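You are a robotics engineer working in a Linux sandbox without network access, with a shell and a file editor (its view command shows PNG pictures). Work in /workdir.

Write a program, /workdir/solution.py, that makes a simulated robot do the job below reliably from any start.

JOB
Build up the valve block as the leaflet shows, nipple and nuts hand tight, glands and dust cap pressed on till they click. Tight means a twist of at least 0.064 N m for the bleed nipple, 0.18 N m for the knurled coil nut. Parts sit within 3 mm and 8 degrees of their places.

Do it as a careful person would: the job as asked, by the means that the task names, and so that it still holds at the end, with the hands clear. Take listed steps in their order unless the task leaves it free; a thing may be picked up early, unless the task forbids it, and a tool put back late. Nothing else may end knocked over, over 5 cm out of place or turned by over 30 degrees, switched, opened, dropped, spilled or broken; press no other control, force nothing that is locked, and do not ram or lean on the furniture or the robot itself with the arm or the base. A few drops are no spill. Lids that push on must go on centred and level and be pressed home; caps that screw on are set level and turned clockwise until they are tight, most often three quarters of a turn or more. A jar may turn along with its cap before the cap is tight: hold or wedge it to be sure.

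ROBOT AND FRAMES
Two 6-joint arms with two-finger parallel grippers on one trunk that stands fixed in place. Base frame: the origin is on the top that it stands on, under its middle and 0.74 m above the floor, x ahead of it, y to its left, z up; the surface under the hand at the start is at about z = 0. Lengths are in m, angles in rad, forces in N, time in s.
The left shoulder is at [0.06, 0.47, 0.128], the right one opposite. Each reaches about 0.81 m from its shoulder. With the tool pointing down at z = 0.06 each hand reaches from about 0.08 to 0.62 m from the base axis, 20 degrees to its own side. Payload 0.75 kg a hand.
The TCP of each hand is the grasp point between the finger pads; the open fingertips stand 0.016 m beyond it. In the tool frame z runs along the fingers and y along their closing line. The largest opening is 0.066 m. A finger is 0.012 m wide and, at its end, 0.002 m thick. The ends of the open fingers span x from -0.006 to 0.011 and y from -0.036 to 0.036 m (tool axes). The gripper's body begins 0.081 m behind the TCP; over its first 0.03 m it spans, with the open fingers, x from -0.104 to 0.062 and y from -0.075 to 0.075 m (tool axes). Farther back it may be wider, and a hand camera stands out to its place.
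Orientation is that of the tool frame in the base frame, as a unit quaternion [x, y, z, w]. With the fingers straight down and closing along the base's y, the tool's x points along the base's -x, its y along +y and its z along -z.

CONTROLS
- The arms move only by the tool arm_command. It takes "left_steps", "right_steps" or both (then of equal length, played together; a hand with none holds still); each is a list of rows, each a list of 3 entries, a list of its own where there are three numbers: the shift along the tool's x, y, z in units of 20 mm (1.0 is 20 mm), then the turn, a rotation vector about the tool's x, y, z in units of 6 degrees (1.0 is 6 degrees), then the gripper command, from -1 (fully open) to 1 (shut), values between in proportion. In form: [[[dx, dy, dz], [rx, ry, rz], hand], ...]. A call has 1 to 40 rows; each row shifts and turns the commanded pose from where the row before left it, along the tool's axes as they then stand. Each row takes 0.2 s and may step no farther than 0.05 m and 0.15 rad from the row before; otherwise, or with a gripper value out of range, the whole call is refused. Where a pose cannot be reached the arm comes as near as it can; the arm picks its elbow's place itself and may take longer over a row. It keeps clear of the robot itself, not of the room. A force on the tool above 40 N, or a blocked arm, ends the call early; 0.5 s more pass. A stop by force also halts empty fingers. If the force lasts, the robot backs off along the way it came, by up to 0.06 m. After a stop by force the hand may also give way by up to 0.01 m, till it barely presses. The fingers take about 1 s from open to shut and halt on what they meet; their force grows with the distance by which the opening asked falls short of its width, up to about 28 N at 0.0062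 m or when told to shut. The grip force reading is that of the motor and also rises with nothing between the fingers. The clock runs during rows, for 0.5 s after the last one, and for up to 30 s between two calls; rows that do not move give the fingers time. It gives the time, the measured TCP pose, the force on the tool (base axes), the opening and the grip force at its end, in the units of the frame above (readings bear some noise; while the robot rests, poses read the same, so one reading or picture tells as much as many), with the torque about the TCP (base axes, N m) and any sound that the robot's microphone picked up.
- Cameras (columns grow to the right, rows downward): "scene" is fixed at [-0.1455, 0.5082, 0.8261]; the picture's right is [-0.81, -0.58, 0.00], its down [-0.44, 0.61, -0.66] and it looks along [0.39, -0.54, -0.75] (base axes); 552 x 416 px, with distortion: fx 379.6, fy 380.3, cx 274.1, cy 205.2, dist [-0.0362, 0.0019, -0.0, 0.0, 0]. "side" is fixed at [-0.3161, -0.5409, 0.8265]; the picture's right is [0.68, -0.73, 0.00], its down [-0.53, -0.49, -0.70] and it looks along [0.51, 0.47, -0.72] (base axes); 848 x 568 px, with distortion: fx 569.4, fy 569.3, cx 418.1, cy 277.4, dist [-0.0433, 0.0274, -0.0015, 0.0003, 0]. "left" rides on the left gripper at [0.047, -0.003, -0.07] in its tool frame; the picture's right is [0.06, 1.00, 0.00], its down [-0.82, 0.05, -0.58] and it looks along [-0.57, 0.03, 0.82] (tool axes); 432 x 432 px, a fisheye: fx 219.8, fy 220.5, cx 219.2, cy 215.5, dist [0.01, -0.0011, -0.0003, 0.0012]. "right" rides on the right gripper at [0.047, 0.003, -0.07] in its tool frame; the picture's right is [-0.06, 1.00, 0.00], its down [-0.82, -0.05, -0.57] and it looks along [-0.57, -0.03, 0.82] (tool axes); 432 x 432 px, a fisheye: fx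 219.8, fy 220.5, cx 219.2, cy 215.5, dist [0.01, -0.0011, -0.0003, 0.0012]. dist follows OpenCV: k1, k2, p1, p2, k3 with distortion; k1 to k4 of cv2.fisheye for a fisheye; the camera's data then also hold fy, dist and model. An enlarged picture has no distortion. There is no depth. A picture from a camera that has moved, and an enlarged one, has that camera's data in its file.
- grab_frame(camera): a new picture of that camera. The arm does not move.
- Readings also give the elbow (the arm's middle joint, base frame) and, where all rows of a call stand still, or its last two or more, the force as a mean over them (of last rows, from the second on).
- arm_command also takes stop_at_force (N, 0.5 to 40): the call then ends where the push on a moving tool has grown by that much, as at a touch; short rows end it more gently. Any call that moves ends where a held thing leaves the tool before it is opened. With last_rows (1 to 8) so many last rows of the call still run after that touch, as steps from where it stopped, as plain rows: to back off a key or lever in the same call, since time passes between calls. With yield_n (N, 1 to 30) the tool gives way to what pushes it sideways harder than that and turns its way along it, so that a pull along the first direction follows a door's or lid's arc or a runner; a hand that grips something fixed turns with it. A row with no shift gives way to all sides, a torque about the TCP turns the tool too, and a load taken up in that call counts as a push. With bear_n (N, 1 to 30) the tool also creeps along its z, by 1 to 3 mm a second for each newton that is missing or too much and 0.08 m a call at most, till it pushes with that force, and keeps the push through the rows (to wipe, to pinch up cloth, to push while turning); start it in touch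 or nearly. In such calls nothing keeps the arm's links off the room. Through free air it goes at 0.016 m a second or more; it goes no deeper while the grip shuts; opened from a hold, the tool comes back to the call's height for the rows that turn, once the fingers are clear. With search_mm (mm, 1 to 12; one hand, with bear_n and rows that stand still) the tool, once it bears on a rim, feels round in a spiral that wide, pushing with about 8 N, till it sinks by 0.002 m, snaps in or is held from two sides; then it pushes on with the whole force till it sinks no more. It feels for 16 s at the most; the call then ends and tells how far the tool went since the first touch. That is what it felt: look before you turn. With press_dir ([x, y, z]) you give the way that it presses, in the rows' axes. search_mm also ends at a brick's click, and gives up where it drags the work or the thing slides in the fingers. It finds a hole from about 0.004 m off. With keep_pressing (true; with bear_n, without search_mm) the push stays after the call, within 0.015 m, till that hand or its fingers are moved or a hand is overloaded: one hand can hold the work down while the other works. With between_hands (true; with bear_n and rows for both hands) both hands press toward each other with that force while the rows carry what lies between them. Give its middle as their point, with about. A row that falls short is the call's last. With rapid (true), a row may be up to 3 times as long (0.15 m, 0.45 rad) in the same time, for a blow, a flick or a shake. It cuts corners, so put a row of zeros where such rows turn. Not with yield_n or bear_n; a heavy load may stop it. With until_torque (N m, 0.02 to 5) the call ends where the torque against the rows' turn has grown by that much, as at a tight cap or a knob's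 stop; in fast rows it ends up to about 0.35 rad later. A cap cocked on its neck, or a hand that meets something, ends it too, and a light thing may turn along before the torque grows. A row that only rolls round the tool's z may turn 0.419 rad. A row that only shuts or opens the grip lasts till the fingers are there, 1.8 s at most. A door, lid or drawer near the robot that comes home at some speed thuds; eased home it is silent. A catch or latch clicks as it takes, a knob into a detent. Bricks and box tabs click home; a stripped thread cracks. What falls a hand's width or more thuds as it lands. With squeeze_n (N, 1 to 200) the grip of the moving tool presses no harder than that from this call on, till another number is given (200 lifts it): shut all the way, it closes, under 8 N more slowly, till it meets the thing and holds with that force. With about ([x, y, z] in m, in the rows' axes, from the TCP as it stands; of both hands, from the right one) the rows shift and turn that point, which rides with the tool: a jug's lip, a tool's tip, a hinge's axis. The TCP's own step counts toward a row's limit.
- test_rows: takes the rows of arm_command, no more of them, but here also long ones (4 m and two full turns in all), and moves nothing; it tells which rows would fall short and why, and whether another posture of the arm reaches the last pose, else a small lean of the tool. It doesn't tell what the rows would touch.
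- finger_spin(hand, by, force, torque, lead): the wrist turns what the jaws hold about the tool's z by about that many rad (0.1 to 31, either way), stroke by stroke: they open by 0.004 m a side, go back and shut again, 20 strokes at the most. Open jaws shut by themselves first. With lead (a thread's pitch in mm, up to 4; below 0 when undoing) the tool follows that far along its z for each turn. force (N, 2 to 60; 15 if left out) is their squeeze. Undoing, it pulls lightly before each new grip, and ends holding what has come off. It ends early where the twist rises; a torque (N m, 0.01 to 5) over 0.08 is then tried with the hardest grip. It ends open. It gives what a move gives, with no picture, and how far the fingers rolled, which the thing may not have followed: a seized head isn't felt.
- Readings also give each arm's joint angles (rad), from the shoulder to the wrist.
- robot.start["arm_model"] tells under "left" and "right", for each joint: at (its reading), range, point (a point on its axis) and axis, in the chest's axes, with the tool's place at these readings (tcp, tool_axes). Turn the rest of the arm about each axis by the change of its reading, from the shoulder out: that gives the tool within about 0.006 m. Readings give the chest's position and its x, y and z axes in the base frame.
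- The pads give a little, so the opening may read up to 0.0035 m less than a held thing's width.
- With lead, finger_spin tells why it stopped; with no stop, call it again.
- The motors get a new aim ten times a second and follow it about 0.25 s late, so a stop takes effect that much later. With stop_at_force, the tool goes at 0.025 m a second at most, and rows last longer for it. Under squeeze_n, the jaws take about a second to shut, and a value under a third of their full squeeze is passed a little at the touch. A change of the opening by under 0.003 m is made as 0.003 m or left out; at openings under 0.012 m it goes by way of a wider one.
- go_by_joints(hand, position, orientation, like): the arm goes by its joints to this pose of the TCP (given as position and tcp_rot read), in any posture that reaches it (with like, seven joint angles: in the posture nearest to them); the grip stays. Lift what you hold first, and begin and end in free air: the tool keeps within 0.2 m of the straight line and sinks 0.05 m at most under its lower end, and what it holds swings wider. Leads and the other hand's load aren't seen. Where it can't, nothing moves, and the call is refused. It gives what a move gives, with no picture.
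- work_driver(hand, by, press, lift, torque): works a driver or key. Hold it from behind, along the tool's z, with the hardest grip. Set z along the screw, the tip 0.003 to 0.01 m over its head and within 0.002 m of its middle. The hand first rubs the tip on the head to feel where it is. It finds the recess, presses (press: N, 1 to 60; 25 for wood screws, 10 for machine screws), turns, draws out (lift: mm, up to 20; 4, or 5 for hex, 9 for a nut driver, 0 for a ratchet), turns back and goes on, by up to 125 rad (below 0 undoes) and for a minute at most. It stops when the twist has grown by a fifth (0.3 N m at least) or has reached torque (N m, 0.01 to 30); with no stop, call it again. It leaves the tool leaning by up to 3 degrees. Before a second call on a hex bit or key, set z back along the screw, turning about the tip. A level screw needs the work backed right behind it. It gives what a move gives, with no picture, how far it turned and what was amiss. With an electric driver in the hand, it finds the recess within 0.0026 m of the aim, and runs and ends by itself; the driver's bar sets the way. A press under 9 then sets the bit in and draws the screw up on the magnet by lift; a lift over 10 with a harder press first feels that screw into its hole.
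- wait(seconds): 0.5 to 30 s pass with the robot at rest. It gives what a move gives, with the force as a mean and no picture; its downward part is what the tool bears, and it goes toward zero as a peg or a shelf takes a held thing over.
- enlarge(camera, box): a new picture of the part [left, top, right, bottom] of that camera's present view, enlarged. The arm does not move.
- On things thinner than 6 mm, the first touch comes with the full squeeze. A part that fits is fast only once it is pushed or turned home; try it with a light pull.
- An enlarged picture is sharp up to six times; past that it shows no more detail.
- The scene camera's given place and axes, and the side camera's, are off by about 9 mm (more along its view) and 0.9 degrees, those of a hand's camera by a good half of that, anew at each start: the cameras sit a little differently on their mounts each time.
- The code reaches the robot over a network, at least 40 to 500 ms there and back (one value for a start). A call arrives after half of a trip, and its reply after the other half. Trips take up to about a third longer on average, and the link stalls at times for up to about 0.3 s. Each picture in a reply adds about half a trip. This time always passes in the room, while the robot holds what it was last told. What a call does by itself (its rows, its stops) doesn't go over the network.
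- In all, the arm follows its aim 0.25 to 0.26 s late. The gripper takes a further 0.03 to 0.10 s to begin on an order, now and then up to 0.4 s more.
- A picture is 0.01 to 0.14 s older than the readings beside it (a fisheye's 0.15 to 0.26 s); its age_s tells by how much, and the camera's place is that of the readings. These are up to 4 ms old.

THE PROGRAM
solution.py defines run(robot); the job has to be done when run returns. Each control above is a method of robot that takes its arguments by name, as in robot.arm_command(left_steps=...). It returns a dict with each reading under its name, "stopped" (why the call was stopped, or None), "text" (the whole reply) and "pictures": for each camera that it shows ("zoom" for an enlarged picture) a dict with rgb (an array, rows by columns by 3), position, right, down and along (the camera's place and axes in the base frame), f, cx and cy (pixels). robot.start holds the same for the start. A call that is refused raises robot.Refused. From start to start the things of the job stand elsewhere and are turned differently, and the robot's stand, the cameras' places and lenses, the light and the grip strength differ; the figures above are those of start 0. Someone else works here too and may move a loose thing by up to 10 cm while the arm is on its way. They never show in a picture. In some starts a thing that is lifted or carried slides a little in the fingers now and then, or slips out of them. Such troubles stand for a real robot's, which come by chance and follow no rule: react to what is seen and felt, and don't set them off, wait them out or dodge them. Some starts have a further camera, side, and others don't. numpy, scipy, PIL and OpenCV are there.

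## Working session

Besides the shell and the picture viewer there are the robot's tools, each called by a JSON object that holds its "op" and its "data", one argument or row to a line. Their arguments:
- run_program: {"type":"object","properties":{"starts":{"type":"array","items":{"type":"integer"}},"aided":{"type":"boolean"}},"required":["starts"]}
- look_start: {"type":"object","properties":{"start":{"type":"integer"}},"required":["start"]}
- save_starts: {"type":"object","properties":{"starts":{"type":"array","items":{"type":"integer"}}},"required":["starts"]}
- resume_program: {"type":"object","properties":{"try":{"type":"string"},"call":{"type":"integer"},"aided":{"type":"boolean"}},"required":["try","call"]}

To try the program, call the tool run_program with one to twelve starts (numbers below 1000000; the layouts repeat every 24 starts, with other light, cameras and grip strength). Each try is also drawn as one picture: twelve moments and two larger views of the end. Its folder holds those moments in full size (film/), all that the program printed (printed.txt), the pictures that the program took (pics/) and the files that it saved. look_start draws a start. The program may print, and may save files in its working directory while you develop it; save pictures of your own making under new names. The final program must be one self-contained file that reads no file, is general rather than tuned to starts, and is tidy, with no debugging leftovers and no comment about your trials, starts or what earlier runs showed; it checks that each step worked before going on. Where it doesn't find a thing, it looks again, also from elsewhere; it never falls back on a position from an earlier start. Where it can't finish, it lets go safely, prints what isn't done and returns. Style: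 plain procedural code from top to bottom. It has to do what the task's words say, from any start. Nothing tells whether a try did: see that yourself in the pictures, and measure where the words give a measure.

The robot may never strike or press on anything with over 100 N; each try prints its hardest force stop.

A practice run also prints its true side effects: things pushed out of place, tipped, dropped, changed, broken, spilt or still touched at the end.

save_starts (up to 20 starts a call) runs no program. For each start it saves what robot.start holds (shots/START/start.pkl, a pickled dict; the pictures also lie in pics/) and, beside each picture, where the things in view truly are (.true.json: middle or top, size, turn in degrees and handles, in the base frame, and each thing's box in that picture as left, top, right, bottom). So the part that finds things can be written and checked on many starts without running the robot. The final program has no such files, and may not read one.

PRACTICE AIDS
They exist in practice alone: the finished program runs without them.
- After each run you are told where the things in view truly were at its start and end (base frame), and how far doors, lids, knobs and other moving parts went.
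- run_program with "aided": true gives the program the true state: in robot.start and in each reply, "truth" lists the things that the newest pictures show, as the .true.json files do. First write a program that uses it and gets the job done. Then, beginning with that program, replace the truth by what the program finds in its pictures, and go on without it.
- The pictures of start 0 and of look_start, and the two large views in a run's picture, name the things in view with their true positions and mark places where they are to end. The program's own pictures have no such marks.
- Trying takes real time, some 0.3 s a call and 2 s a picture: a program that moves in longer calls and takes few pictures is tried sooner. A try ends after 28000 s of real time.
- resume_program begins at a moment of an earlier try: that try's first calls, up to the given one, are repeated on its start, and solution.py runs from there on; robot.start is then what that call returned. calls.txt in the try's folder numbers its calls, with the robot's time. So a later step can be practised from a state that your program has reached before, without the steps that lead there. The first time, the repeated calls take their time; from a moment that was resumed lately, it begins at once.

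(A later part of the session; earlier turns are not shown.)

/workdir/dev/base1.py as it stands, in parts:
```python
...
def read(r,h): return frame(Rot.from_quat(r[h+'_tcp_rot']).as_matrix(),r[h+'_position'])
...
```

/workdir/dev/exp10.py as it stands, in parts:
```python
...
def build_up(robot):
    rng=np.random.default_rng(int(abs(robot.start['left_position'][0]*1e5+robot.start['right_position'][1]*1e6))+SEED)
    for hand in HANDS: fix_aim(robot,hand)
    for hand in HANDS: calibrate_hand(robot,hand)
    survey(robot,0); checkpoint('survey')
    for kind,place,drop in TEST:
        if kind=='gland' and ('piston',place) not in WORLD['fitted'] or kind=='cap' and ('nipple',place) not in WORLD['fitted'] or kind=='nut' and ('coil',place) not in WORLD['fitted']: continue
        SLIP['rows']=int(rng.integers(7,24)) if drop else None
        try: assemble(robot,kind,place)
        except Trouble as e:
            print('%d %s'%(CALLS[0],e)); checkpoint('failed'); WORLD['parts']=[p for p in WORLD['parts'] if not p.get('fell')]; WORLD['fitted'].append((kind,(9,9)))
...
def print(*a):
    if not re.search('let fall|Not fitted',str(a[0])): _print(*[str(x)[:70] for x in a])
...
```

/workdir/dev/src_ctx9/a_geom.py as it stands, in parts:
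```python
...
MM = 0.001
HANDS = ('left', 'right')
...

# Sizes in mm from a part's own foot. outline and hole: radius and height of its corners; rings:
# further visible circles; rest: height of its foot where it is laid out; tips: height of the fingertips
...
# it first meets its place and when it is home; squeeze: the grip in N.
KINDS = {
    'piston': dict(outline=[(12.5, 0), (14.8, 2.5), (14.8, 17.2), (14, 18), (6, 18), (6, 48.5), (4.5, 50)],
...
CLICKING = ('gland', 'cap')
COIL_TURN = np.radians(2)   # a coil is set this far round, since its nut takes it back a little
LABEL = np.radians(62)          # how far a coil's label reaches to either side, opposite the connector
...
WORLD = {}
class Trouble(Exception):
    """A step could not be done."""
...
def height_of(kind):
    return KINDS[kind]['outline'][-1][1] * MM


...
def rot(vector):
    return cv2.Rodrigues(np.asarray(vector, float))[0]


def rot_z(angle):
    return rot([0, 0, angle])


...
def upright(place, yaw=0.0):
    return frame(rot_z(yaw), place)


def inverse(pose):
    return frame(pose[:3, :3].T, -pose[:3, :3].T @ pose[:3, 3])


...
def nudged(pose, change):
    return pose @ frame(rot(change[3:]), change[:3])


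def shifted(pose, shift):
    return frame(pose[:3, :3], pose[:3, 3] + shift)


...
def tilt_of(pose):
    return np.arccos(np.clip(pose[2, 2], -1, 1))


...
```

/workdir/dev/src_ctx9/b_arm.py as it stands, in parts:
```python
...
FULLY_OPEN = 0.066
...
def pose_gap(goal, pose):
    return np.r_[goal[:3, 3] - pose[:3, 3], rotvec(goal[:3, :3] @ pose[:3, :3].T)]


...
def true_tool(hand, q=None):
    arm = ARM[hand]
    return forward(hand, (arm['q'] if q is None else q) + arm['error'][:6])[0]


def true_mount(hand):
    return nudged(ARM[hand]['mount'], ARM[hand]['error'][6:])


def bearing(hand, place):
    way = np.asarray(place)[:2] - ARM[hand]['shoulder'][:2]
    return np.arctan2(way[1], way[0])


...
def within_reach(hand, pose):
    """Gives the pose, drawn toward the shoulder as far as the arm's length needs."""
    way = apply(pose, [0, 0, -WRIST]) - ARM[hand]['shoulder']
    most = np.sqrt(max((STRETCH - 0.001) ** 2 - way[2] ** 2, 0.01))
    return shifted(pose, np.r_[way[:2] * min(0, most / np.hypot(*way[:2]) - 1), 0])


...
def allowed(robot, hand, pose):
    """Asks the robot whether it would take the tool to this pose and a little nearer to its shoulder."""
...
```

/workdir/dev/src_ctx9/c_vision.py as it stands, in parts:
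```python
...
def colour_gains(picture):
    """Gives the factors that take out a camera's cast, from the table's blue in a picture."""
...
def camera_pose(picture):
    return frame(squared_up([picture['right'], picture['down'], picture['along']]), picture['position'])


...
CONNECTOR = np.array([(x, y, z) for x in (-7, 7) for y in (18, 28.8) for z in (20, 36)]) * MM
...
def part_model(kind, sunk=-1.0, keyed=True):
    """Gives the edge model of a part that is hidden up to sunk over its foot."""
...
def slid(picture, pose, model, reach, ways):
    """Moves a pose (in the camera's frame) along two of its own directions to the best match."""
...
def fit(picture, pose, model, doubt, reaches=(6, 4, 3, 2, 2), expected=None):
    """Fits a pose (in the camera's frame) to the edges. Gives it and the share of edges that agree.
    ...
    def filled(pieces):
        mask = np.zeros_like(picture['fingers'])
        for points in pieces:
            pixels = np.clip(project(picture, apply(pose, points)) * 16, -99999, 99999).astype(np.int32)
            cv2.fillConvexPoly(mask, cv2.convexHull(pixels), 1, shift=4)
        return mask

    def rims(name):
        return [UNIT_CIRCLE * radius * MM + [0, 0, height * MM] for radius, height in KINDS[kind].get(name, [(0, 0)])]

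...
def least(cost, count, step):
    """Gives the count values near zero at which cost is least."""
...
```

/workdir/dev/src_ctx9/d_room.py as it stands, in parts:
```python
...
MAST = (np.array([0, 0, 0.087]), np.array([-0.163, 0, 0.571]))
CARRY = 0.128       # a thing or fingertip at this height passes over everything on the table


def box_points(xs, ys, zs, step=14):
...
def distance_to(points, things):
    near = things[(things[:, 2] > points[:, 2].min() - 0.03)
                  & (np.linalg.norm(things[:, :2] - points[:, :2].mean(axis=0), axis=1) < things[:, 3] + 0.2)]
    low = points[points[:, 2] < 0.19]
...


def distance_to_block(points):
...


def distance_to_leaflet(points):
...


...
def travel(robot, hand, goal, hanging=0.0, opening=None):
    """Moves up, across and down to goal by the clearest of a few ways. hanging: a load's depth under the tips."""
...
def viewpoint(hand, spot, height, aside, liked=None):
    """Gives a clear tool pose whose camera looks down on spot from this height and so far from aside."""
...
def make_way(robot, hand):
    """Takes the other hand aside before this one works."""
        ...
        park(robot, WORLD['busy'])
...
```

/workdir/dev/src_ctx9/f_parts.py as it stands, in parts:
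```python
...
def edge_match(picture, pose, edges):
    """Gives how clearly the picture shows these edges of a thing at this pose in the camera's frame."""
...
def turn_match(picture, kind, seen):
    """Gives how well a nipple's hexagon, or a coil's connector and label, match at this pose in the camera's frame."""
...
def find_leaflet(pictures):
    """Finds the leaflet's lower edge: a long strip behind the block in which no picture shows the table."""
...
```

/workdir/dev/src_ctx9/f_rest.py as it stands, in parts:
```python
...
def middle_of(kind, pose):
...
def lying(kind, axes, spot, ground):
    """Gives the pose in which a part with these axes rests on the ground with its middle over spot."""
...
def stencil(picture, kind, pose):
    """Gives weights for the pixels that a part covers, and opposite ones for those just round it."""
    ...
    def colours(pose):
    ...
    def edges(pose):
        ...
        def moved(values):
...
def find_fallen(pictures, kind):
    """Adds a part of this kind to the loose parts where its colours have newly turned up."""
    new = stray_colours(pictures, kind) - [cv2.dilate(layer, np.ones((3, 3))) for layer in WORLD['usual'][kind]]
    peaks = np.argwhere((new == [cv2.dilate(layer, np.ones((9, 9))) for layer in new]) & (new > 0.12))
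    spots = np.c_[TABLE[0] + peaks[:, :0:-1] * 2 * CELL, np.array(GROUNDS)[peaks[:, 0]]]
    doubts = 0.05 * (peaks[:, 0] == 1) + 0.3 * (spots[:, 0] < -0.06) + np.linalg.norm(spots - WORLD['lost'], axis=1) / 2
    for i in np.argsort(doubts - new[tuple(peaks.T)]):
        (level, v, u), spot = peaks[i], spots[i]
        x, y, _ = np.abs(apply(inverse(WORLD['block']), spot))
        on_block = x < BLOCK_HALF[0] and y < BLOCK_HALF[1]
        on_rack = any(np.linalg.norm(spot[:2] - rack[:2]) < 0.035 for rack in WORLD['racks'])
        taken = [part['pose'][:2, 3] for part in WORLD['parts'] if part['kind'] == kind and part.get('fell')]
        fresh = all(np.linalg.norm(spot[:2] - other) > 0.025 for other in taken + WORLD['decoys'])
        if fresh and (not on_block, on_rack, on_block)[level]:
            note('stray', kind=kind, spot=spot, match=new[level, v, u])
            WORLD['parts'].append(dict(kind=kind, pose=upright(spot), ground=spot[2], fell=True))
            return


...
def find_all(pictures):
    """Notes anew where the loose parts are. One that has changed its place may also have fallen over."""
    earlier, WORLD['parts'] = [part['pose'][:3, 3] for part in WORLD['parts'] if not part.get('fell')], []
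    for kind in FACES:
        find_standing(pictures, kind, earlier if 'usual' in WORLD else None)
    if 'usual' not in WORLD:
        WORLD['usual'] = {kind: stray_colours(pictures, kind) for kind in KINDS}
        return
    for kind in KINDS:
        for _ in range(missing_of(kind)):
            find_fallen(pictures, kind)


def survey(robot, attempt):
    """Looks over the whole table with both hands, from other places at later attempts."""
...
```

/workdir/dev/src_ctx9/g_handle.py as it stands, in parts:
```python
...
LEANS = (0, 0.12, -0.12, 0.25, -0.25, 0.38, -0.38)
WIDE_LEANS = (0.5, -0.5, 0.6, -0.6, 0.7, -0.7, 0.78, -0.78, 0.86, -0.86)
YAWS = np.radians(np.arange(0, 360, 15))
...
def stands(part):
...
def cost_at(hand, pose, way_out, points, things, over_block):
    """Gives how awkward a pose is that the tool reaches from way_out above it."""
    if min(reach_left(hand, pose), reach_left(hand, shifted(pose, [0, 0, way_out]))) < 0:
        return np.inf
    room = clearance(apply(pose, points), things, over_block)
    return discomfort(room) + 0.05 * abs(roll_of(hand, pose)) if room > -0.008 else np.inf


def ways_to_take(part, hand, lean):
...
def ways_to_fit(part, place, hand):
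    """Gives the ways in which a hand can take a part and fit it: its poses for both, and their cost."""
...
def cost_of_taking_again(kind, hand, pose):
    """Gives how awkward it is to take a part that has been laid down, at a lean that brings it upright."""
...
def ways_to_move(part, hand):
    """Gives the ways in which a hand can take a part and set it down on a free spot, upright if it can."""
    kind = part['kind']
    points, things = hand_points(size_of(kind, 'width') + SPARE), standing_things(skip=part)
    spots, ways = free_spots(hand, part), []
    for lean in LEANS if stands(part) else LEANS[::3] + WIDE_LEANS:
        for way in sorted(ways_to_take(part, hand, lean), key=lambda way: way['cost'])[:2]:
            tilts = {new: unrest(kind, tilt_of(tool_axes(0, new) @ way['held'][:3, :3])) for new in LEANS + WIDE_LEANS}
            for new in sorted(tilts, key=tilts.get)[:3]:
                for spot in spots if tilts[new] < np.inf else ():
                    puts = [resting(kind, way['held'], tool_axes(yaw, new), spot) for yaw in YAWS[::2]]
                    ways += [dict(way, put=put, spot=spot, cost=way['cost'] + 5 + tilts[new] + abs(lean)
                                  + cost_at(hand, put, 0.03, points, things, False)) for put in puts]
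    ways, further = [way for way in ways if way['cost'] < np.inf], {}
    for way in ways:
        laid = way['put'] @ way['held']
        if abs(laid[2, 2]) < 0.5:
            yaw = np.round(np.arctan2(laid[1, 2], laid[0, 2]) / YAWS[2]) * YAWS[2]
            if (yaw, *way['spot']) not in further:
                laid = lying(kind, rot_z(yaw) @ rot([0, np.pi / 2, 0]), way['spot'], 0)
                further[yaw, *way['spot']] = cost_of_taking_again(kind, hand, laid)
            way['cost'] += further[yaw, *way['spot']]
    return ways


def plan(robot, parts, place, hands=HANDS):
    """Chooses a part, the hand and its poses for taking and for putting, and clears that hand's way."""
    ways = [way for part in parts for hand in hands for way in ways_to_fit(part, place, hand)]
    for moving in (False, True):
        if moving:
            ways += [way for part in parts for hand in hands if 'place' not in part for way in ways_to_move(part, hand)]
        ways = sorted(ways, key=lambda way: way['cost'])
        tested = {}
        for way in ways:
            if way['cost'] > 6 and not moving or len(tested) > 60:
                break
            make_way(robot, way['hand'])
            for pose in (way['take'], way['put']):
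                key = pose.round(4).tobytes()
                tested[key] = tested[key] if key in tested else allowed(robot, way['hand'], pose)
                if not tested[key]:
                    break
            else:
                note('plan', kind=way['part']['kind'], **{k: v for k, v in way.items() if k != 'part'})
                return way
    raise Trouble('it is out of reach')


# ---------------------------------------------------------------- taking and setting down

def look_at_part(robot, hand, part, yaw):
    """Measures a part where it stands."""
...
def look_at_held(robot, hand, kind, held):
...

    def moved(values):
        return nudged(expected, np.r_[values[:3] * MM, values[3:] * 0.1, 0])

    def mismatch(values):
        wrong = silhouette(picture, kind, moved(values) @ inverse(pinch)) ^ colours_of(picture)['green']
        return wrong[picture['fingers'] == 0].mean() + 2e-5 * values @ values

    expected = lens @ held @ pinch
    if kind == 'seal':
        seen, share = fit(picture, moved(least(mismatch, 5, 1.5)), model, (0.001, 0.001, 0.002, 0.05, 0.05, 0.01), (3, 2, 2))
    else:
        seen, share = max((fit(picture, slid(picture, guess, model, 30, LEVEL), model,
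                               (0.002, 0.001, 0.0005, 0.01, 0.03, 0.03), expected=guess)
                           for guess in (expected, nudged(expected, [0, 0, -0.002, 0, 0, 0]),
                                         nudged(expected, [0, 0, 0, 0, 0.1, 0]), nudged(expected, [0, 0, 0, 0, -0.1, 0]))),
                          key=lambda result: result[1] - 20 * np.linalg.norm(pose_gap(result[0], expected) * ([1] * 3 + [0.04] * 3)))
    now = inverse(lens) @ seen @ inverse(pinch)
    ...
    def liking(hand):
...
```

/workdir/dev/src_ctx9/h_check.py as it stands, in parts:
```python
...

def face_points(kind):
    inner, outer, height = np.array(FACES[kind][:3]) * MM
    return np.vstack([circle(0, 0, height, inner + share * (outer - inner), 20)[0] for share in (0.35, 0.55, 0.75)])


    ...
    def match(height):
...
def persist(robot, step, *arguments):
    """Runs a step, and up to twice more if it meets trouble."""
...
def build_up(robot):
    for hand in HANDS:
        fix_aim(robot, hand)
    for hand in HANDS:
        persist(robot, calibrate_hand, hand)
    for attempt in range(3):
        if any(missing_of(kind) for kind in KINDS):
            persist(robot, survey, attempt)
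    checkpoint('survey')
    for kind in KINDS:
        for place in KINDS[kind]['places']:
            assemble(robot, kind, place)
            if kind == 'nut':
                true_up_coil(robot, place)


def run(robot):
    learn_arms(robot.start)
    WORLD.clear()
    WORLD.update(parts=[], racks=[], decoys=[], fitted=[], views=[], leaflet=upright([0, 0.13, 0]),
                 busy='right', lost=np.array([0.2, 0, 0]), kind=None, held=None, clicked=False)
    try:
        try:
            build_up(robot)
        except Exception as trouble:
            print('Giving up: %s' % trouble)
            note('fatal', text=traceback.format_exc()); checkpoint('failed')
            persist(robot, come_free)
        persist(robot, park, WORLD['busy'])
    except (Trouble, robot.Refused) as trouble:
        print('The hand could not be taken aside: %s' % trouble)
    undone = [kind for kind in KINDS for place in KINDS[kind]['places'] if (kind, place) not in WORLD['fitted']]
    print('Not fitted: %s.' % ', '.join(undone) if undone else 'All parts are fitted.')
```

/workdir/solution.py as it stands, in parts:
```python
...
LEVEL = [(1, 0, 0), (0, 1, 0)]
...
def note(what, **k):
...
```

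```bash
cd /workdir; cp -r src dev/src_ctx10a; awk 'length>120 {print FILENAME":"FNR": "$0}' src/*.py; cat dev/show.py | head -30
```

```text
src/a_geom.py:27: # when it is held, waist: where it is held if it has fallen over, width: its width there; mouth and seat: height of its foot over the table when
src/b_arm.py:25:                          lens=lens, gains=colour_gains(lens), mount=inverse(tool) @ camera_pose(lens), error=np.zeros(12),
src/b_arm.py:191:              within_reach(hand, shifted(pose, [0, 0, 0.1])), shifted(pose, np.r_[0.008 * inward / np.hypot(*inward), 0])]
src/c_vision.py:295:     body = filled([np.vstack(pair) for pair in zip(rims('outline'), rims('outline')[1:])] + [CONNECTOR] * (kind == 'coil'))
src/c_vision.py:304:         values = minimize(cost, values, method='Nelder-Mead', options=dict(initial_simplex=simplex, xatol=0.03, fatol=1)).x
src/d_room.py:29:     return [(x, y, z + radius * np.sin(tilt_of(pose)), radius + MM) for (x, y, z), radius in zip(middles, corners[:, 0])]
src/f_parts.py:41:     return edge_match(picture, seen, edges) / max(24, len(edges[0])) ** 0.5 / 5 * (0.4 + 0.6 * grey) + 2 * (yellow - 0.3) * len(label) / (len(wall) + 20)
src/f_rest.py:6: SHOWS = {'piston': ('yellow', 'dull'), 'coil': ('yellow', 'dull'), 'plunger': ('dull',), 'nipple': ('yellow',), 'nut': ('yellow',)}
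src/f_rest.py:27:     return lying(kind, rot(hinge * change / (np.linalg.norm(hinge) + 1e-9)) @ pose[:3, :3], middle_of(kind, pose), ground)
src/f_rest.py:56:     return sum(mask * np.float32(weight / max(cv2.countNonZero(mask), 1)) for mask, weight in ((covered, 0.5), (around, -0.5)))
src/f_rest.py:64:         sums = cv2.filter2D(layer, -1, stencil(picture, kind, pose), anchor=anchor.tolist(), borderType=cv2.BORDER_CONSTANT)
src/f_rest.py:83:         turn = np.mean([turn_match(picture, kind, inverse(picture['pose']) @ pose) for picture in pictures]) if kind == 'coil' else 0
src/f_rest.py:97:         rests = [lying(kind, rot_z(yaw) @ rot([0, tilt, 0]), spot, ground) for yaw in (YAWS if np.sin(tilt) > 0.1 else [0])]
src/f_rest.py:99:         peaks = [i for i in np.argsort(matches)[::-1] if matches[i - 1] <= matches[i] >= matches[(i + 1) % len(matches)]]
src/f_rest.py:151:         travel(robot, hand, viewpoint(hand, middle, 0.213 + part['ground'], 0.075, bearing(hand, middle) + roll), opening=FULLY_OPEN)
src/g_handle.py:99:             room = min(distance_to(spot, things), distance_to_block(spot), distance_to_leaflet(spot + [0, 0, 0.05]), 0.07)
src/g_handle.py:129:     costs = [way['cost'] for lean in WIDE_LEANS[-4:] for way in ways_to_take(part, hand, lean) if way['held'][2, 2] < -0.5]
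src/g_handle.py:282:         seen, share = fit(picture, moved(least(mismatch, 5, 1.5)), model, (0.001, 0.001, 0.002, 0.05, 0.05, 0.01), (3, 2, 2))
src/g_handle.py:287:                                          nudged(expected, [0, 0, 0, 0, 0.1, 0]), nudged(expected, [0, 0, 0, 0, -0.1, 0]))),
src/g_handle.py:288:                           key=lambda result: result[1] - 20 * np.linalg.norm(pose_gap(result[0], expected) * ([1] * 3 + [0.04] * 3)))
src/h_check.py:32:     seen, share = fit(picture, seen, part_model(kind, rim - height), (0.0002, 0.0002, 0.003, 0.002, 0.002, 0.1), (5, 3, 2, 2))
src/h_check.py:44:     travel(robot, hand, viewpoint(hand, foot, max(0.213, foot[2] + height_of(kind) + 0.11), 0.07, yaw), opening=FULLY_OPEN)
import pickle,sys,re,glob
for f in sorted(glob.glob('/workdir/src/*.py')): exec(open(f).read())
np.set_printoptions(precision=1,suppress=True,linewidth=220)
def load(run):
    D=pickle.load(open(f'/workdir/runs/{run}/log.pkl','rb')); learn_arms(D['start']); D['raw']=run<'019'; return D
NAMES={'piston':'piston','piston gland':'gland','bleed nipple':'nipple','dust cap':'cap','valve plunger':'plunger','coil seal':'seal','solenoid coil':'coil','knurled coil nut':'nut'}
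def note(*a,**k): pass
def state_at(D,call):
    l=[l for l in D['log'] if l['what']=='state' and l['call']>=call]; l=l[0] if l else [l for l in D['log'] if l['what']=='state'][-1]
    A,W=pickle.loads(l['state']); WORLD.clear(); WORLD.update(W)
    for h in A: ARM[h].update(A[h])
def full(D,l):
    """a logged picture with its layers"""
    p=dict(l['picture']); c=[c for c in D['log'] if c['what']=='call' and c['call']<=l['call']]
    hand=[x for x in c if x['name']=='enlarge'][-1]['args']['camera']; gap=[x for x in c if hand+'_opening' in x['out']][-1]['out'][hand+'_opening']
    if D['raw']: p['rgb']=np.where(p['rgb'].min(axis=2,keepdims=True)>245,255,np.clip(p['rgb']*ARM[hand]['gains'],0,255)).astype(np.uint8)
    p['soft']=cv2.GaussianBlur(np.sqrt(p['rgb'].astype(np.float32))*16,(0,0),0.9); p['fingers']=np.zeros(p['rgb'].shape[:2],np.uint8)
    for side in (1,-1):
        px=np.clip(project(p,apply(inverse(true_mount(hand)),finger_outline(gap)*[1,side,1])),-9000,9000); cv2.fillConvexPoly(p['fingers'],cv2.convexHull(px.astype(np.int32)),1)
    return p
def truths(D,a,b):
    T=[]
    for l in D['log'][::-1]:
        if l['what']=='call' and a<=l['call']<=b:
            for t in l['out'].get('truth') or []:
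                if t['name'] in NAMES and all(np.linalg.norm(np.array(t['centre'])-u['centre'])>.004 for u in T): T.append(dict(t,kind=NAMES[t['name']]))
    return T
def extra(t):
    keep=[l for l in t.split('\n') if l and not re.match(r'(clock|left_|right_|chest|left joints allow|right joints allow)',l)]
    return ' | '.join(keep)
```

```bash
cd /workdir; cat > ed3.py <<'EOF'
from dev.sub import *
cut('src/a_geom.py', "# Sizes in mm from a part's own foot.", "KINDS = {",
"""# The parts in the leaflet's order. Sizes are in mm, and heights count from a part's own foot.
#   outline, hole, rings: radius and height of its outer corners, its inner corners and further circles
#   tips, waist, width:   where the fingertips hold it, where they do if it has fallen over, its width there
#   rest, mouth, seat:    its foot's height over the table where it is laid out, meets its place and is home
#   squeeze:              the grip in N
""")
sub('src/a_geom.py', "COIL_TURN = np.radians(2)   # a coil", "COIL_TURN = np.radians(2)       # a coil")
sub('src/b_arm.py',
"""                         lens=lens, gains=colour_gains(lens), mount=inverse(tool) @ camera_pose(lens), error=np.zeros(12),
                         q=zero, aim=zero, drift=np.zeros(6), opening=FULLY_OPEN, reply=start, unsure=True)""",
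"""                         lens=lens, gains=colour_gains(lens), mount=inverse(tool) @ camera_pose(lens),
                         error=np.zeros(12), q=zero, aim=zero, drift=np.zeros(6), opening=FULLY_OPEN,
                         reply=start, unsure=True)""",
"""             within_reach(hand, shifted(pose, [0, 0, 0.1])), shifted(pose, np.r_[0.008 * inward / np.hypot(*inward), 0])]""",
"""             within_reach(hand, shifted(pose, [0, 0, 0.1])),
             shifted(pose, np.r_[0.008 * inward / np.hypot(*inward), 0])]""")
sub('src/c_vision.py',
"""    body = filled([np.vstack(pair) for pair in zip(rims('outline'), rims('outline')[1:])] + [CONNECTOR] * (kind == 'coil'))
""","""    slices = [np.vstack(pair) for pair in zip(rims('outline'), rims('outline')[1:])]
    body = filled(slices + [CONNECTOR] * (kind == 'coil'))
""",
"""        values = minimize(cost, values, method='Nelder-Mead', options=dict(initial_simplex=simplex, xatol=0.03, fatol=1)).x
""","""        options = dict(initial_simplex=simplex, xatol=0.03, fatol=1)
        values = minimize(cost, values, method='Nelder-Mead', options=options).x
""")
sub('src/d_room.py',
"""    return [(x, y, z + radius * np.sin(tilt_of(pose)), radius + MM) for (x, y, z), radius in zip(middles, corners[:, 0])]""",
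"""    return [(x, y, z + radius * np.sin(tilt_of(pose)), radius + MM)
            for (x, y, z), radius in zip(middles, corners[:, 0])]""",
"""CARRY = 0.128       # a thing or fingertip at this height passes over everything on the table
""","""CARRY = 0.128       # a thing or fingertip at this height passes over everything on the table
BEHIND_BLOCK = upright([0, 0.13, 0])    # the room beyond is kept out of till the leaflet has been seen
""")
sub('src/f_parts.py',
"""    return edge_match(picture, seen, edges) / max(24, len(edges[0])) ** 0.5 / 5 * (0.4 + 0.6 * grey) + 2 * (yellow - 0.3) * len(label) / (len(wall) + 20)""",
"""    outline = edge_match(picture, seen, edges) / max(24, len(edges[0])) ** 0.5 / 5
    return outline * (0.4 + 0.6 * grey) + 2 * (yellow - 0.3) * len(label) / (len(wall) + 20)""")
sub('src/f_rest.py',
"""SHOWS = {'piston': ('yellow', 'dull'), 'coil': ('yellow', 'dull'), 'plunger': ('dull',), 'nipple': ('yellow',), 'nut': ('yellow',)}""",
"""SHOWS = {'piston': ('yellow', 'dull'), 'coil': ('yellow', 'dull'), 'plunger': ('dull',), 'nipple': ('yellow',),
         'nut': ('yellow',)}""",
"""    return lying(kind, rot(hinge * change / (np.linalg.norm(hinge) + 1e-9)) @ pose[:3, :3], middle_of(kind, pose), ground)""",
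"""    axes = rot(hinge * change / (np.linalg.norm(hinge) + 1e-9)) @ pose[:3, :3]
    return lying(kind, axes, middle_of(kind, pose), ground)""",
"""    return sum(mask * np.float32(weight / max(cv2.countNonZero(mask), 1)) for mask, weight in ((covered, 0.5), (around, -0.5)))""",
"""    return sum(mask * np.float32(weight / max(cv2.countNonZero(mask), 1))
               for mask, weight in ((covered, 0.5), (around, -0.5)))""",
"""        sums = cv2.filter2D(layer, -1, stencil(picture, kind, pose), anchor=anchor.tolist(), borderType=cv2.BORDER_CONSTANT)""",
"""        sums = cv2.filter2D(layer, -1, stencil(picture, kind, pose), anchor=anchor.tolist(),
                            borderType=cv2.BORDER_CONSTANT)""",
"""        turn = np.mean([turn_match(picture, kind, inverse(picture['pose']) @ pose) for picture in pictures]) if kind == 'coil' else 0
        return colours(pose) + 0.15 * turn""",
"""        if kind != 'coil':
            return colours(pose)
        turns = [turn_match(picture, kind, inverse(picture['pose']) @ pose) for picture in pictures]
        return colours(pose) + 0.15 * np.mean(turns)""",
"""        rests = [lying(kind, rot_z(yaw) @ rot([0, tilt, 0]), spot, ground) for yaw in (YAWS if np.sin(tilt) > 0.1 else [0])]
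""","""        yaws = YAWS if np.sin(tilt) > 0.1 else [0]
        rests = [lying(kind, rot_z(yaw) @ rot([0, tilt, 0]), spot, ground) for yaw in yaws]
""",
"""        peaks = [i for i in np.argsort(matches)[::-1] if matches[i - 1] <= matches[i] >= matches[(i + 1) % len(matches)]]""",
"""        peaks = [i for i in np.argsort(matches)[::-1] if matches[i - 1] <= matches[i] >= matches[(i + 1) % len(yaws)]]""",
"""        travel(robot, hand, viewpoint(hand, middle, 0.213 + part['ground'], 0.075, bearing(hand, middle) + roll), opening=FULLY_OPEN)
""","""        pose = viewpoint(hand, middle, 0.213 + part['ground'], 0.075, bearing(hand, middle) + roll)
        travel(robot, hand, pose, opening=FULLY_OPEN)
""",
"""        (level, v, u), spot = peaks[i], spots[i]
""","""        level, spot = peaks[i, 0], spots[i]
""",
"match=new[level, v, u])","match=new[tuple(peaks[i])])",
"""    if 'usual' not in WORLD:
        find_leaflet(pictures)""","""    if WORLD['leaflet'] is BEHIND_BLOCK:
        find_leaflet(pictures)""")
sub('src/g_handle.py',
"""            room = min(distance_to(spot, things), distance_to_block(spot), distance_to_leaflet(spot + [0, 0, 0.05]), 0.07)""",
"""            room = min(0.07, distance_to(spot, things), distance_to_block(spot),
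                       distance_to_leaflet(spot + [0, 0, 0.05]))""",
"""    costs = [way['cost'] for lean in WIDE_LEANS[-4:] for way in ways_to_take(part, hand, lean) if way['held'][2, 2] < -0.5]
    return min(costs + [8])""",
"""    ways = [way for lean in WIDE_LEANS[-4:] for way in ways_to_take(part, hand, lean)]
    return min([way['cost'] for way in ways if way['held'][2, 2] < -0.5] + [8])""",
"""        seen, share = fit(picture, moved(least(mismatch, 5, 1.5)), model, (0.001, 0.001, 0.002, 0.05, 0.05, 0.01), (3, 2, 2))
    else:
        seen, share = max((fit(picture, slid(picture, guess, model, 30, LEVEL), model,
                               (0.002, 0.001, 0.0005, 0.01, 0.03, 0.03), expected=guess)
                           for guess in (expected, nudged(expected, [0, 0, -0.002, 0, 0, 0]),
                                         nudged(expected, [0, 0, 0, 0, 0.1, 0]), nudged(expected, [0, 0, 0, 0, -0.1, 0]))),
                          key=lambda result: result[1] - 20 * np.linalg.norm(pose_gap(result[0], expected) * ([1] * 3 + [0.04] * 3)))
    now = inverse(lens) @ seen @ inverse(pinch)
    note('held', kind=kind, before=held, now=now, share=share, picture=picture, pose=true_tool(hand) @ now,
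         change=inverse(expected) @ seen, hand=hand, mount=true_mount(hand))
    return now
""",
"""        fits = [fit(picture, moved(least(mismatch, 5, 1.5)), model, (0.001, 0.001, 0.002, 0.05, 0.05, 0.01), (3, 2, 2))]
    else:
        guesses = [nudged(expected, [0, 0, slip, 0, tip, 0]) for slip, tip in ((0, 0), (-0.002, 0), (0, 0.1), (0, -0.1))]
        fits = [fit(picture, slid(picture, guess, model, 30, LEVEL), model, (0.002, 0.001, 0.0005, 0.01, 0.03, 0.03),
                    expected=guess) for guess in guesses]
    seen = max(fits, key=liking)[0]
    note('held', kind=kind, before=held, now=inverse(lens) @ seen @ inverse(pinch), share=max(fits, key=liking)[1], picture=picture,
         pose=true_tool(hand) @ inverse(lens) @ seen @ inverse(pinch), change=inverse(expected) @ seen, hand=hand, mount=true_mount(hand))
    return inverse(lens) @ seen @ inverse(pinch)
""",
"""    expected = lens @ held @ pinch
""","""    def liking(result):
        return result[1] - 20 * np.linalg.norm(pose_gap(result[0], expected) * ([1] * 3 + [0.04] * 3))

    expected = lens @ held @ pinch
""",
"if room > -0.008 else","if room > -0.013 else",
"""    for lean in LEANS if stands(part) else LEANS[::3] + WIDE_LEANS:
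""","""    for lean in (LEANS if stands(part) else LEANS[::3]) + WIDE_LEANS:
        awkward = 5 + abs(lean) + 8 * (stands(part) and lean in WIDE_LEANS)
""",
"cost=way['cost'] + 5 + tilts[new] + abs(lean)\n","cost=way['cost'] + awkward + tilts[new]\n",
"""            if (yaw, *way['spot']) not in further:
                laid = lying(kind, rot_z(yaw) @ rot([0, np.pi / 2, 0]), way['spot'], 0)
                further[yaw, *way['spot']] = cost_of_taking_again(kind, hand, laid)
            way['cost'] += further[yaw, *way['spot']]
""","""            key = (yaw, *way['spot'])
            if key not in further:
                laid = lying(kind, rot_z(yaw) @ rot([0, np.pi / 2, 0]), way['spot'], 0)
                further[key] = cost_of_taking_again(kind, hand, laid)
            way['cost'] += further[key]
""")
cut('src/g_handle.py', "def plan(robot", "\n\n# ---------------------------------------------------------------- taking and setting down",
'''def plan(robot, parts, place, hands=HANDS):
    """Chooses a part, the hand and its poses for taking and for putting, and clears that hand's way."""
    ways, tested = [way for part in parts for hand in hands for way in ways_to_fit(part, place, hand)], {}
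    for moving in (False, True):
        if moving:
            ways += [way for part in parts for hand in hands if 'place' not in part for way in ways_to_move(part, hand)]
        for way in sorted(ways, key=lambda way: way['cost']):
            if way['cost'] > 6 and not moving or len(tested) > (120 if moving else 60):
                break
            poses = {(way['hand'], way[name].round(4).tobytes()): way[name] for name in ('take', 'put')}
            for key in poses:
                if key not in tested and all(tested.get(other, True) for other in poses):
                    make_way(robot, way['hand'])
                    tested[key] = allowed(robot, way['hand'], poses[key])
            if all(tested.get(key) for key in poses):
                make_way(robot, way['hand'])
                note('plan', kind=way['part']['kind'], **{k: v for k, v in way.items() if k != 'part'})
                return way
    raise Trouble('it is out of reach')
''')
sub('src/h_check.py',
"""    seen, share = fit(picture, seen, part_model(kind, rim - height), (0.0002, 0.0002, 0.003, 0.002, 0.002, 0.1), (5, 3, 2, 2))""",
"""    seen, share = fit(picture, seen, part_model(kind, rim - height), ON_AXIS, (5, 3, 2, 2))""",
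"""def face_points(kind):""","""ON_AXIS = (0.0002, 0.0002, 0.003, 0.002, 0.002, 0.1)


def face_points(kind):""",
"""    travel(robot, hand, viewpoint(hand, foot, max(0.213, foot[2] + height_of(kind) + 0.11), 0.07, yaw), opening=FULLY_OPEN)
""","""    height = max(0.213, foot[2] + height_of(kind) + 0.11)
    travel(robot, hand, viewpoint(hand, foot, height, 0.07, yaw), opening=FULLY_OPEN)
""",
"""leaflet=upright([0, 0.13, 0]),
                 busy='right', lost=np.array([0.2, 0, 0]), kind=None, held=None, clicked=False)""",
"""leaflet=BEHIND_BLOCK,
                 busy='right', kind=None, held=None, clicked=False)""",
"""        persist(robot, calibrate_hand, hand)
""","""        persist(robot, calibrate_hand, hand)
    WORLD['lost'] = WORLD['block'][:3, 3]
""")
sub('dev/exp10.py',"    survey(robot,0);","    WORLD['lost']=WORLD['block'][:3,3]; survey(robot,0);")
EOF
python3 ed3.py && awk 'length>120 {print FILENAME":"FNR": "$0}' src/*.py
cat > dev/final.py <<'EOF'
"""src -> clean solution.py"""
import ast,glob,re,sys
s='\n\n\n'.join(open(f).read().strip('\n') for f in sorted(glob.glob('/workdir/src/*.py')))+'\n'
L=s.split('\n'); drop=set()
for n in ast.walk(ast.parse(s)):
    if isinstance(n,ast.Expr) and isinstance(n.value,ast.Call) and getattr(n.value.func,'id','') in ('note','checkpoint'):
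        assert re.match(r'\s*(note|checkpoint)\(',L[n.lineno-1]),L[n.lineno-1]
        drop|=set(range(n.lineno-1,n.end_lineno))
s='\n'.join(l for i,l in enumerate(L) if i not in drop)
T=ast.parse(s)
import builtins,symtable
def walk(t,G):
    for y in t.get_symbols():
        if t.get_type()!='module' and y.is_global() and y.get_name() not in G and not hasattr(builtins,y.get_name()): print('undefined',t.get_name(),y.get_name())
    for c in t.get_children(): walk(c,G)
top=symtable.symtable(s,'s','exec'); G={y.get_name() for y in top.get_symbols() if y.is_assigned() or y.is_imported() or y.is_namespace()}; walk(top,G)
for f in ast.walk(T):
    if isinstance(f,ast.FunctionDef):
        st={n.id for n in ast.walk(f) if isinstance(n,ast.Name) and isinstance(n.ctx,ast.Store)}|{a.arg for a in f.args.args}
        ld={n.id for n in ast.walk(f) if isinstance(n,ast.Name) and isinstance(n.ctx,ast.Load)}
        if st-ld-{'_'}: print('unused',f.name,st-ld-{'_'})
for g in G:
    if len(re.findall(r'\b'+g+r'\b',s))<2 and g!='run': print('unused global',g)
for i,l in enumerate(s.split('\n')):
    if len(l)>120 or l!=l.rstrip(): print('long',i+1,l)
assert '\n\n\n\n' not in s
open(sys.argv[1] if sys.argv[1:] else '/workdir/solution.py','w').write(s); print(s.count('\n'),'lines')
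EOF
python3 dev/final.py /tmp/clean.py
```

```text
src/g_handle.py:288:         guesses = [nudged(expected, [0, 0, slip, 0, tip, 0]) for slip, tip in ((0, 0), (-0.002, 0), (0, 0.1), (0, -0.1))]
src/g_handle.py:292:     note('held', kind=kind, before=held, now=inverse(lens) @ seen @ inverse(pinch), share=max(fits, key=liking)[1], picture=picture,
src/g_handle.py:293:          pose=true_tool(hand) @ inverse(lens) @ seen @ inverse(pinch), change=inverse(expected) @ seen, hand=hand, mount=true_mount(hand))
long 1687         guesses = [nudged(expected, [0, 0, slip, 0, tip, 0]) for slip, tip in ((0, 0), (-0.002, 0), (0, 0.1), (0, -0.1))]
2141 lines
```

```bash
cd /workdir; python3 - <<'EOF'
from dev.sub import *
sub('src/g_handle.py',"""        guesses = [nudged(expected, [0, 0, slip, 0, tip, 0]) for slip, tip in ((0, 0), (-0.002, 0), (0, 0.1), (0, -0.1))]
""","""        guesses = [nudged(expected, [0, 0, slip, 0, tip, 0])
                   for slip, tip in ((0, 0), (-0.002, 0), (0, 0.1), (0, -0.1))]
""")
EOF
./mk.sh exp6; time python3 dev/fake.py 3 10 2>&1 | tail -70 | cut -c1-150; python3 t75.py
```

```text
   plunger right 0.02 lean 0.00 take -5 put 5 
   seal left 1.71 lean -0.12 take 31 put 42 
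   seal left 1.21 lean -0.12 take 31 put 42 
   seal right 1.79 lean 0.00 take -83 put -83 
   seal left 1.25 lean 0.00 take 52 put 85 
   seal left 0.75 lean 0.00 take 22 put 85 
   seal left 0.62 lean 0.00 take 5 put 39 
   seal left 0.62 lean 0.00 take 5 put 39 
   coil left 1.70 lean 0.12 take -153 put -130 
   coil left 1.70 lean 0.12 take -153 put -130 
   coil left 0.83 lean 0.00 take 1 put 47 
   coil left 0.83 lean 0.00 take 1 put 47 
   coil left 1.23 lean 0.00 take 83 put 126 
   coil left 1.23 lean 0.00 take 83 put 126 
   nut left 1.18 lean -0.12 take -108 put 27 
   nut left 1.18 lean -0.12 take -108 put 27 
     arc -2.6 2.6
   nut left 1.46 lean 0.00 take 40 put 40 
   nut left 0.96 lean 0.00 take 40 put 40 
     arc -2.6 2.6
   nut left 2.21 lean 0.12 take -44 put 23 
   nut left 2.21 lean 0.12 take -44 put 23 
     arc -2.6 2.6
All parts are fitted.
start 10 sim 1861 real 46 views 20
   piston left 0.21 lean 0.00 take 8 put 74 
   piston left 0.21 lean 0.00 take 8 put 74 
   piston left 0.24 lean 0.00 take -90 put -90 
   piston left 0.39 lean 0.00 take 83 put 76 
   piston left 0.39 lean 0.00 take 83 put 76 
   gland left 0.54 lean 0.00 take -50 put -60 
   gland left 0.54 lean 0.00 take -50 put -60 
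   gland left 0.83 lean 0.00 take -60 put -60 
   gland left 0.66 lean 0.00 take 14 put 31 
   gland left 0.66 lean 0.00 take 14 put 31 
   nipple left 0.93 lean 0.00 take -70 put -72 
   nipple left 0.93 lean 0.00 take -70 put -72 
     arc -2.6 2.6
   cap left 0.77 lean 0.00 take -125 put -102 
   cap left 0.77 lean 0.00 take -125 put -102 
   cap left 0.59 lean 0.00 take 92 put 77 
   plunger left 0.08 lean 0.00 take -47 put -37 
   plunger left 0.08 lean 0.00 take -47 put -37 
   plunger left 0.01 lean 0.00 take -7 put -7 
   plunger left 0.09 lean 0.00 take -53 put -49 
   plunger left 0.09 lean 0.00 take -53 put -49 
   plunger left 0.48 lean -0.12 take -0 put -2 
   plunger left 0.48 lean -0.12 take -0 put -2 
   seal right 1.29 lean 0.00 take 10 put 107 
   seal right 0.79 lean 0.00 take 25 put 107 
   seal right 1.33 lean 0.00 take 107 put 107 
   seal right 0.72 lean 0.00 take -53 put -70 
   seal right 0.72 lean 0.00 take -53 put -70 
   seal right 0.66 lean 0.00 take -1 put -113 
   seal right 0.66 lean 0.00 take -1 put -113 
   coil right 1.24 lean -0.12 take -24 put -32 
   coil right 1.24 lean -0.12 take -24 put -32 
   coil right 0.72 lean 0.00 take -22 put -28 
   coil right 0.72 lean 0.00 take -22 put -28 
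   coil right 1.56 lean 0.00 take 73 put 74 
   coil right 1.56 lean 0.00 take 73 put 74 
   nut right 0.89 lean -0.12 take 20 put 49 
   nut right 0.89 lean -0.12 take 20 put 49 
     arc -2.6 2.6
   nut right 1.02 lean 0.00 take 8 put 49 
   nut right 0.52 lean 0.00 take 8 put 49 
     arc -2.6 2.6
   nut right 1.41 lean 0.00 take -106 put 52 
   nut right 1.41 lean 0.00 take -106 put 52 
     arc -2.6 2.6
023_start122 coil [  87.6 -341.    20. ] axis [-0. -0.  1.] x [ 0.9 -0.4  0. ] from shoulder 132
   reach 51 clear 9 lean 0.86 yaw -242 [1.73, 0.18, 2.38, -0.21, 1.44, -0.23]
   reach 43 clear 9 lean 0.78 yaw -242 [1.72, 0.11, 2.41, -0.21, 1.4, -0.24]
   reach 35 clear 9 lean 0.70 yaw -242 [1.71, 0.04, 2.45, -0.2, 1.35, -0.26]
   moves 2221 6.150218508955871 1s
023_start127 coil [162.6 377.4  19.1] axis [ 0.3  0.9 -0. ] x [-0.9  0.3 -0.3] from shoulder 138
   reach 9 clear 9 lean -0.86 yaw 70 [1.38, 0.13, 2.47, -0.38, 1.36, 2.85]
   reach 10 clear 7 lean 0.78 yaw 250 [1.36, 0.09, 2.49, -0.36, 1.31, -0.31]
   reach 3 clear 7 lean 0.70 yaw 250 [1.34, 0.02, 2.52, -0.35, 1.26, -0.35]
   moves 611 14.657491563474403 1s
023_start129 piston [51.6 64.6 14.8] axis [-1.  0. -0.] x [-0. -1. -0.] from shoulder 405
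   reach 147 clear 6 lean 0.38 yaw 358 [1.41, 0.38, 1.81, 0.47, 1.07, 1.12]
   reach 110 clear 4 lean -0.38 yaw 178 [1.42, 0.37, 1.81, 0.47, 1.07, -2.01]
   reach 116 clear 3 lean -0.25 yaw 178 [1.48, 0.35, 1.82, 0.33, 1.02, -1.87]
   moves 1155 16.154911887241983 1s
023_start129 coil [ 331.3 -247.9   19.1] axis [ 0.3 -0.9  0. ] x [-0.9 -0.3 -0.2] from shoulder 351
   reach 177 clear -10 lean 0.38 yaw 108 [0.9, 0.32, 1.89, -0.34, 1.18, -0.87]
   reach 173 clear -10 lean 0.25 yaw 108 [0.84, 0.26, 1.94, -0.25, 1.09, -0.97]
   reach 167 clear -10 lean 0.12 yaw 108 [0.77, 0.22, 1.99, -0.13, 1.01, -1.09]
   moves 1283 25.897683943763827 1s
023_start144 coil [ 491.  -248.9   19. ] axis [0.  1.  0.2] x [-0.5 -0.2  0.9] from shoulder 485
   reach 145 clear -47 lean -0.86 yaw 88 [0.13, 0.52, 1.77, 1.11, 1.0, -2.11]
   reach 112 clear -47 lean 0.86 yaw 268 [0.12, 0.53, 1.78, 1.12, 1.01, 1.02]
   reach 148 clear -47 lean -0.78 yaw 88 [0.15, 0.5, 1.76, 1.02, 0.97, -2.01]
   moves 0 99 0s
[[-3.05, 3.05], [-1.82, 1.22], [0.03, 3.11], [-3.05, 3.05], [-1.83, 2.2], [-3.05, 3.05]]
real	1m33.195s
user	1m32.431s
sys	0m0.477s
```

```bash
cd /workdir; python3 dev/final.py; python3 -m py_compile solution.py; cp solution.py dev/final_a.py
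```

```text
2142 lines
```

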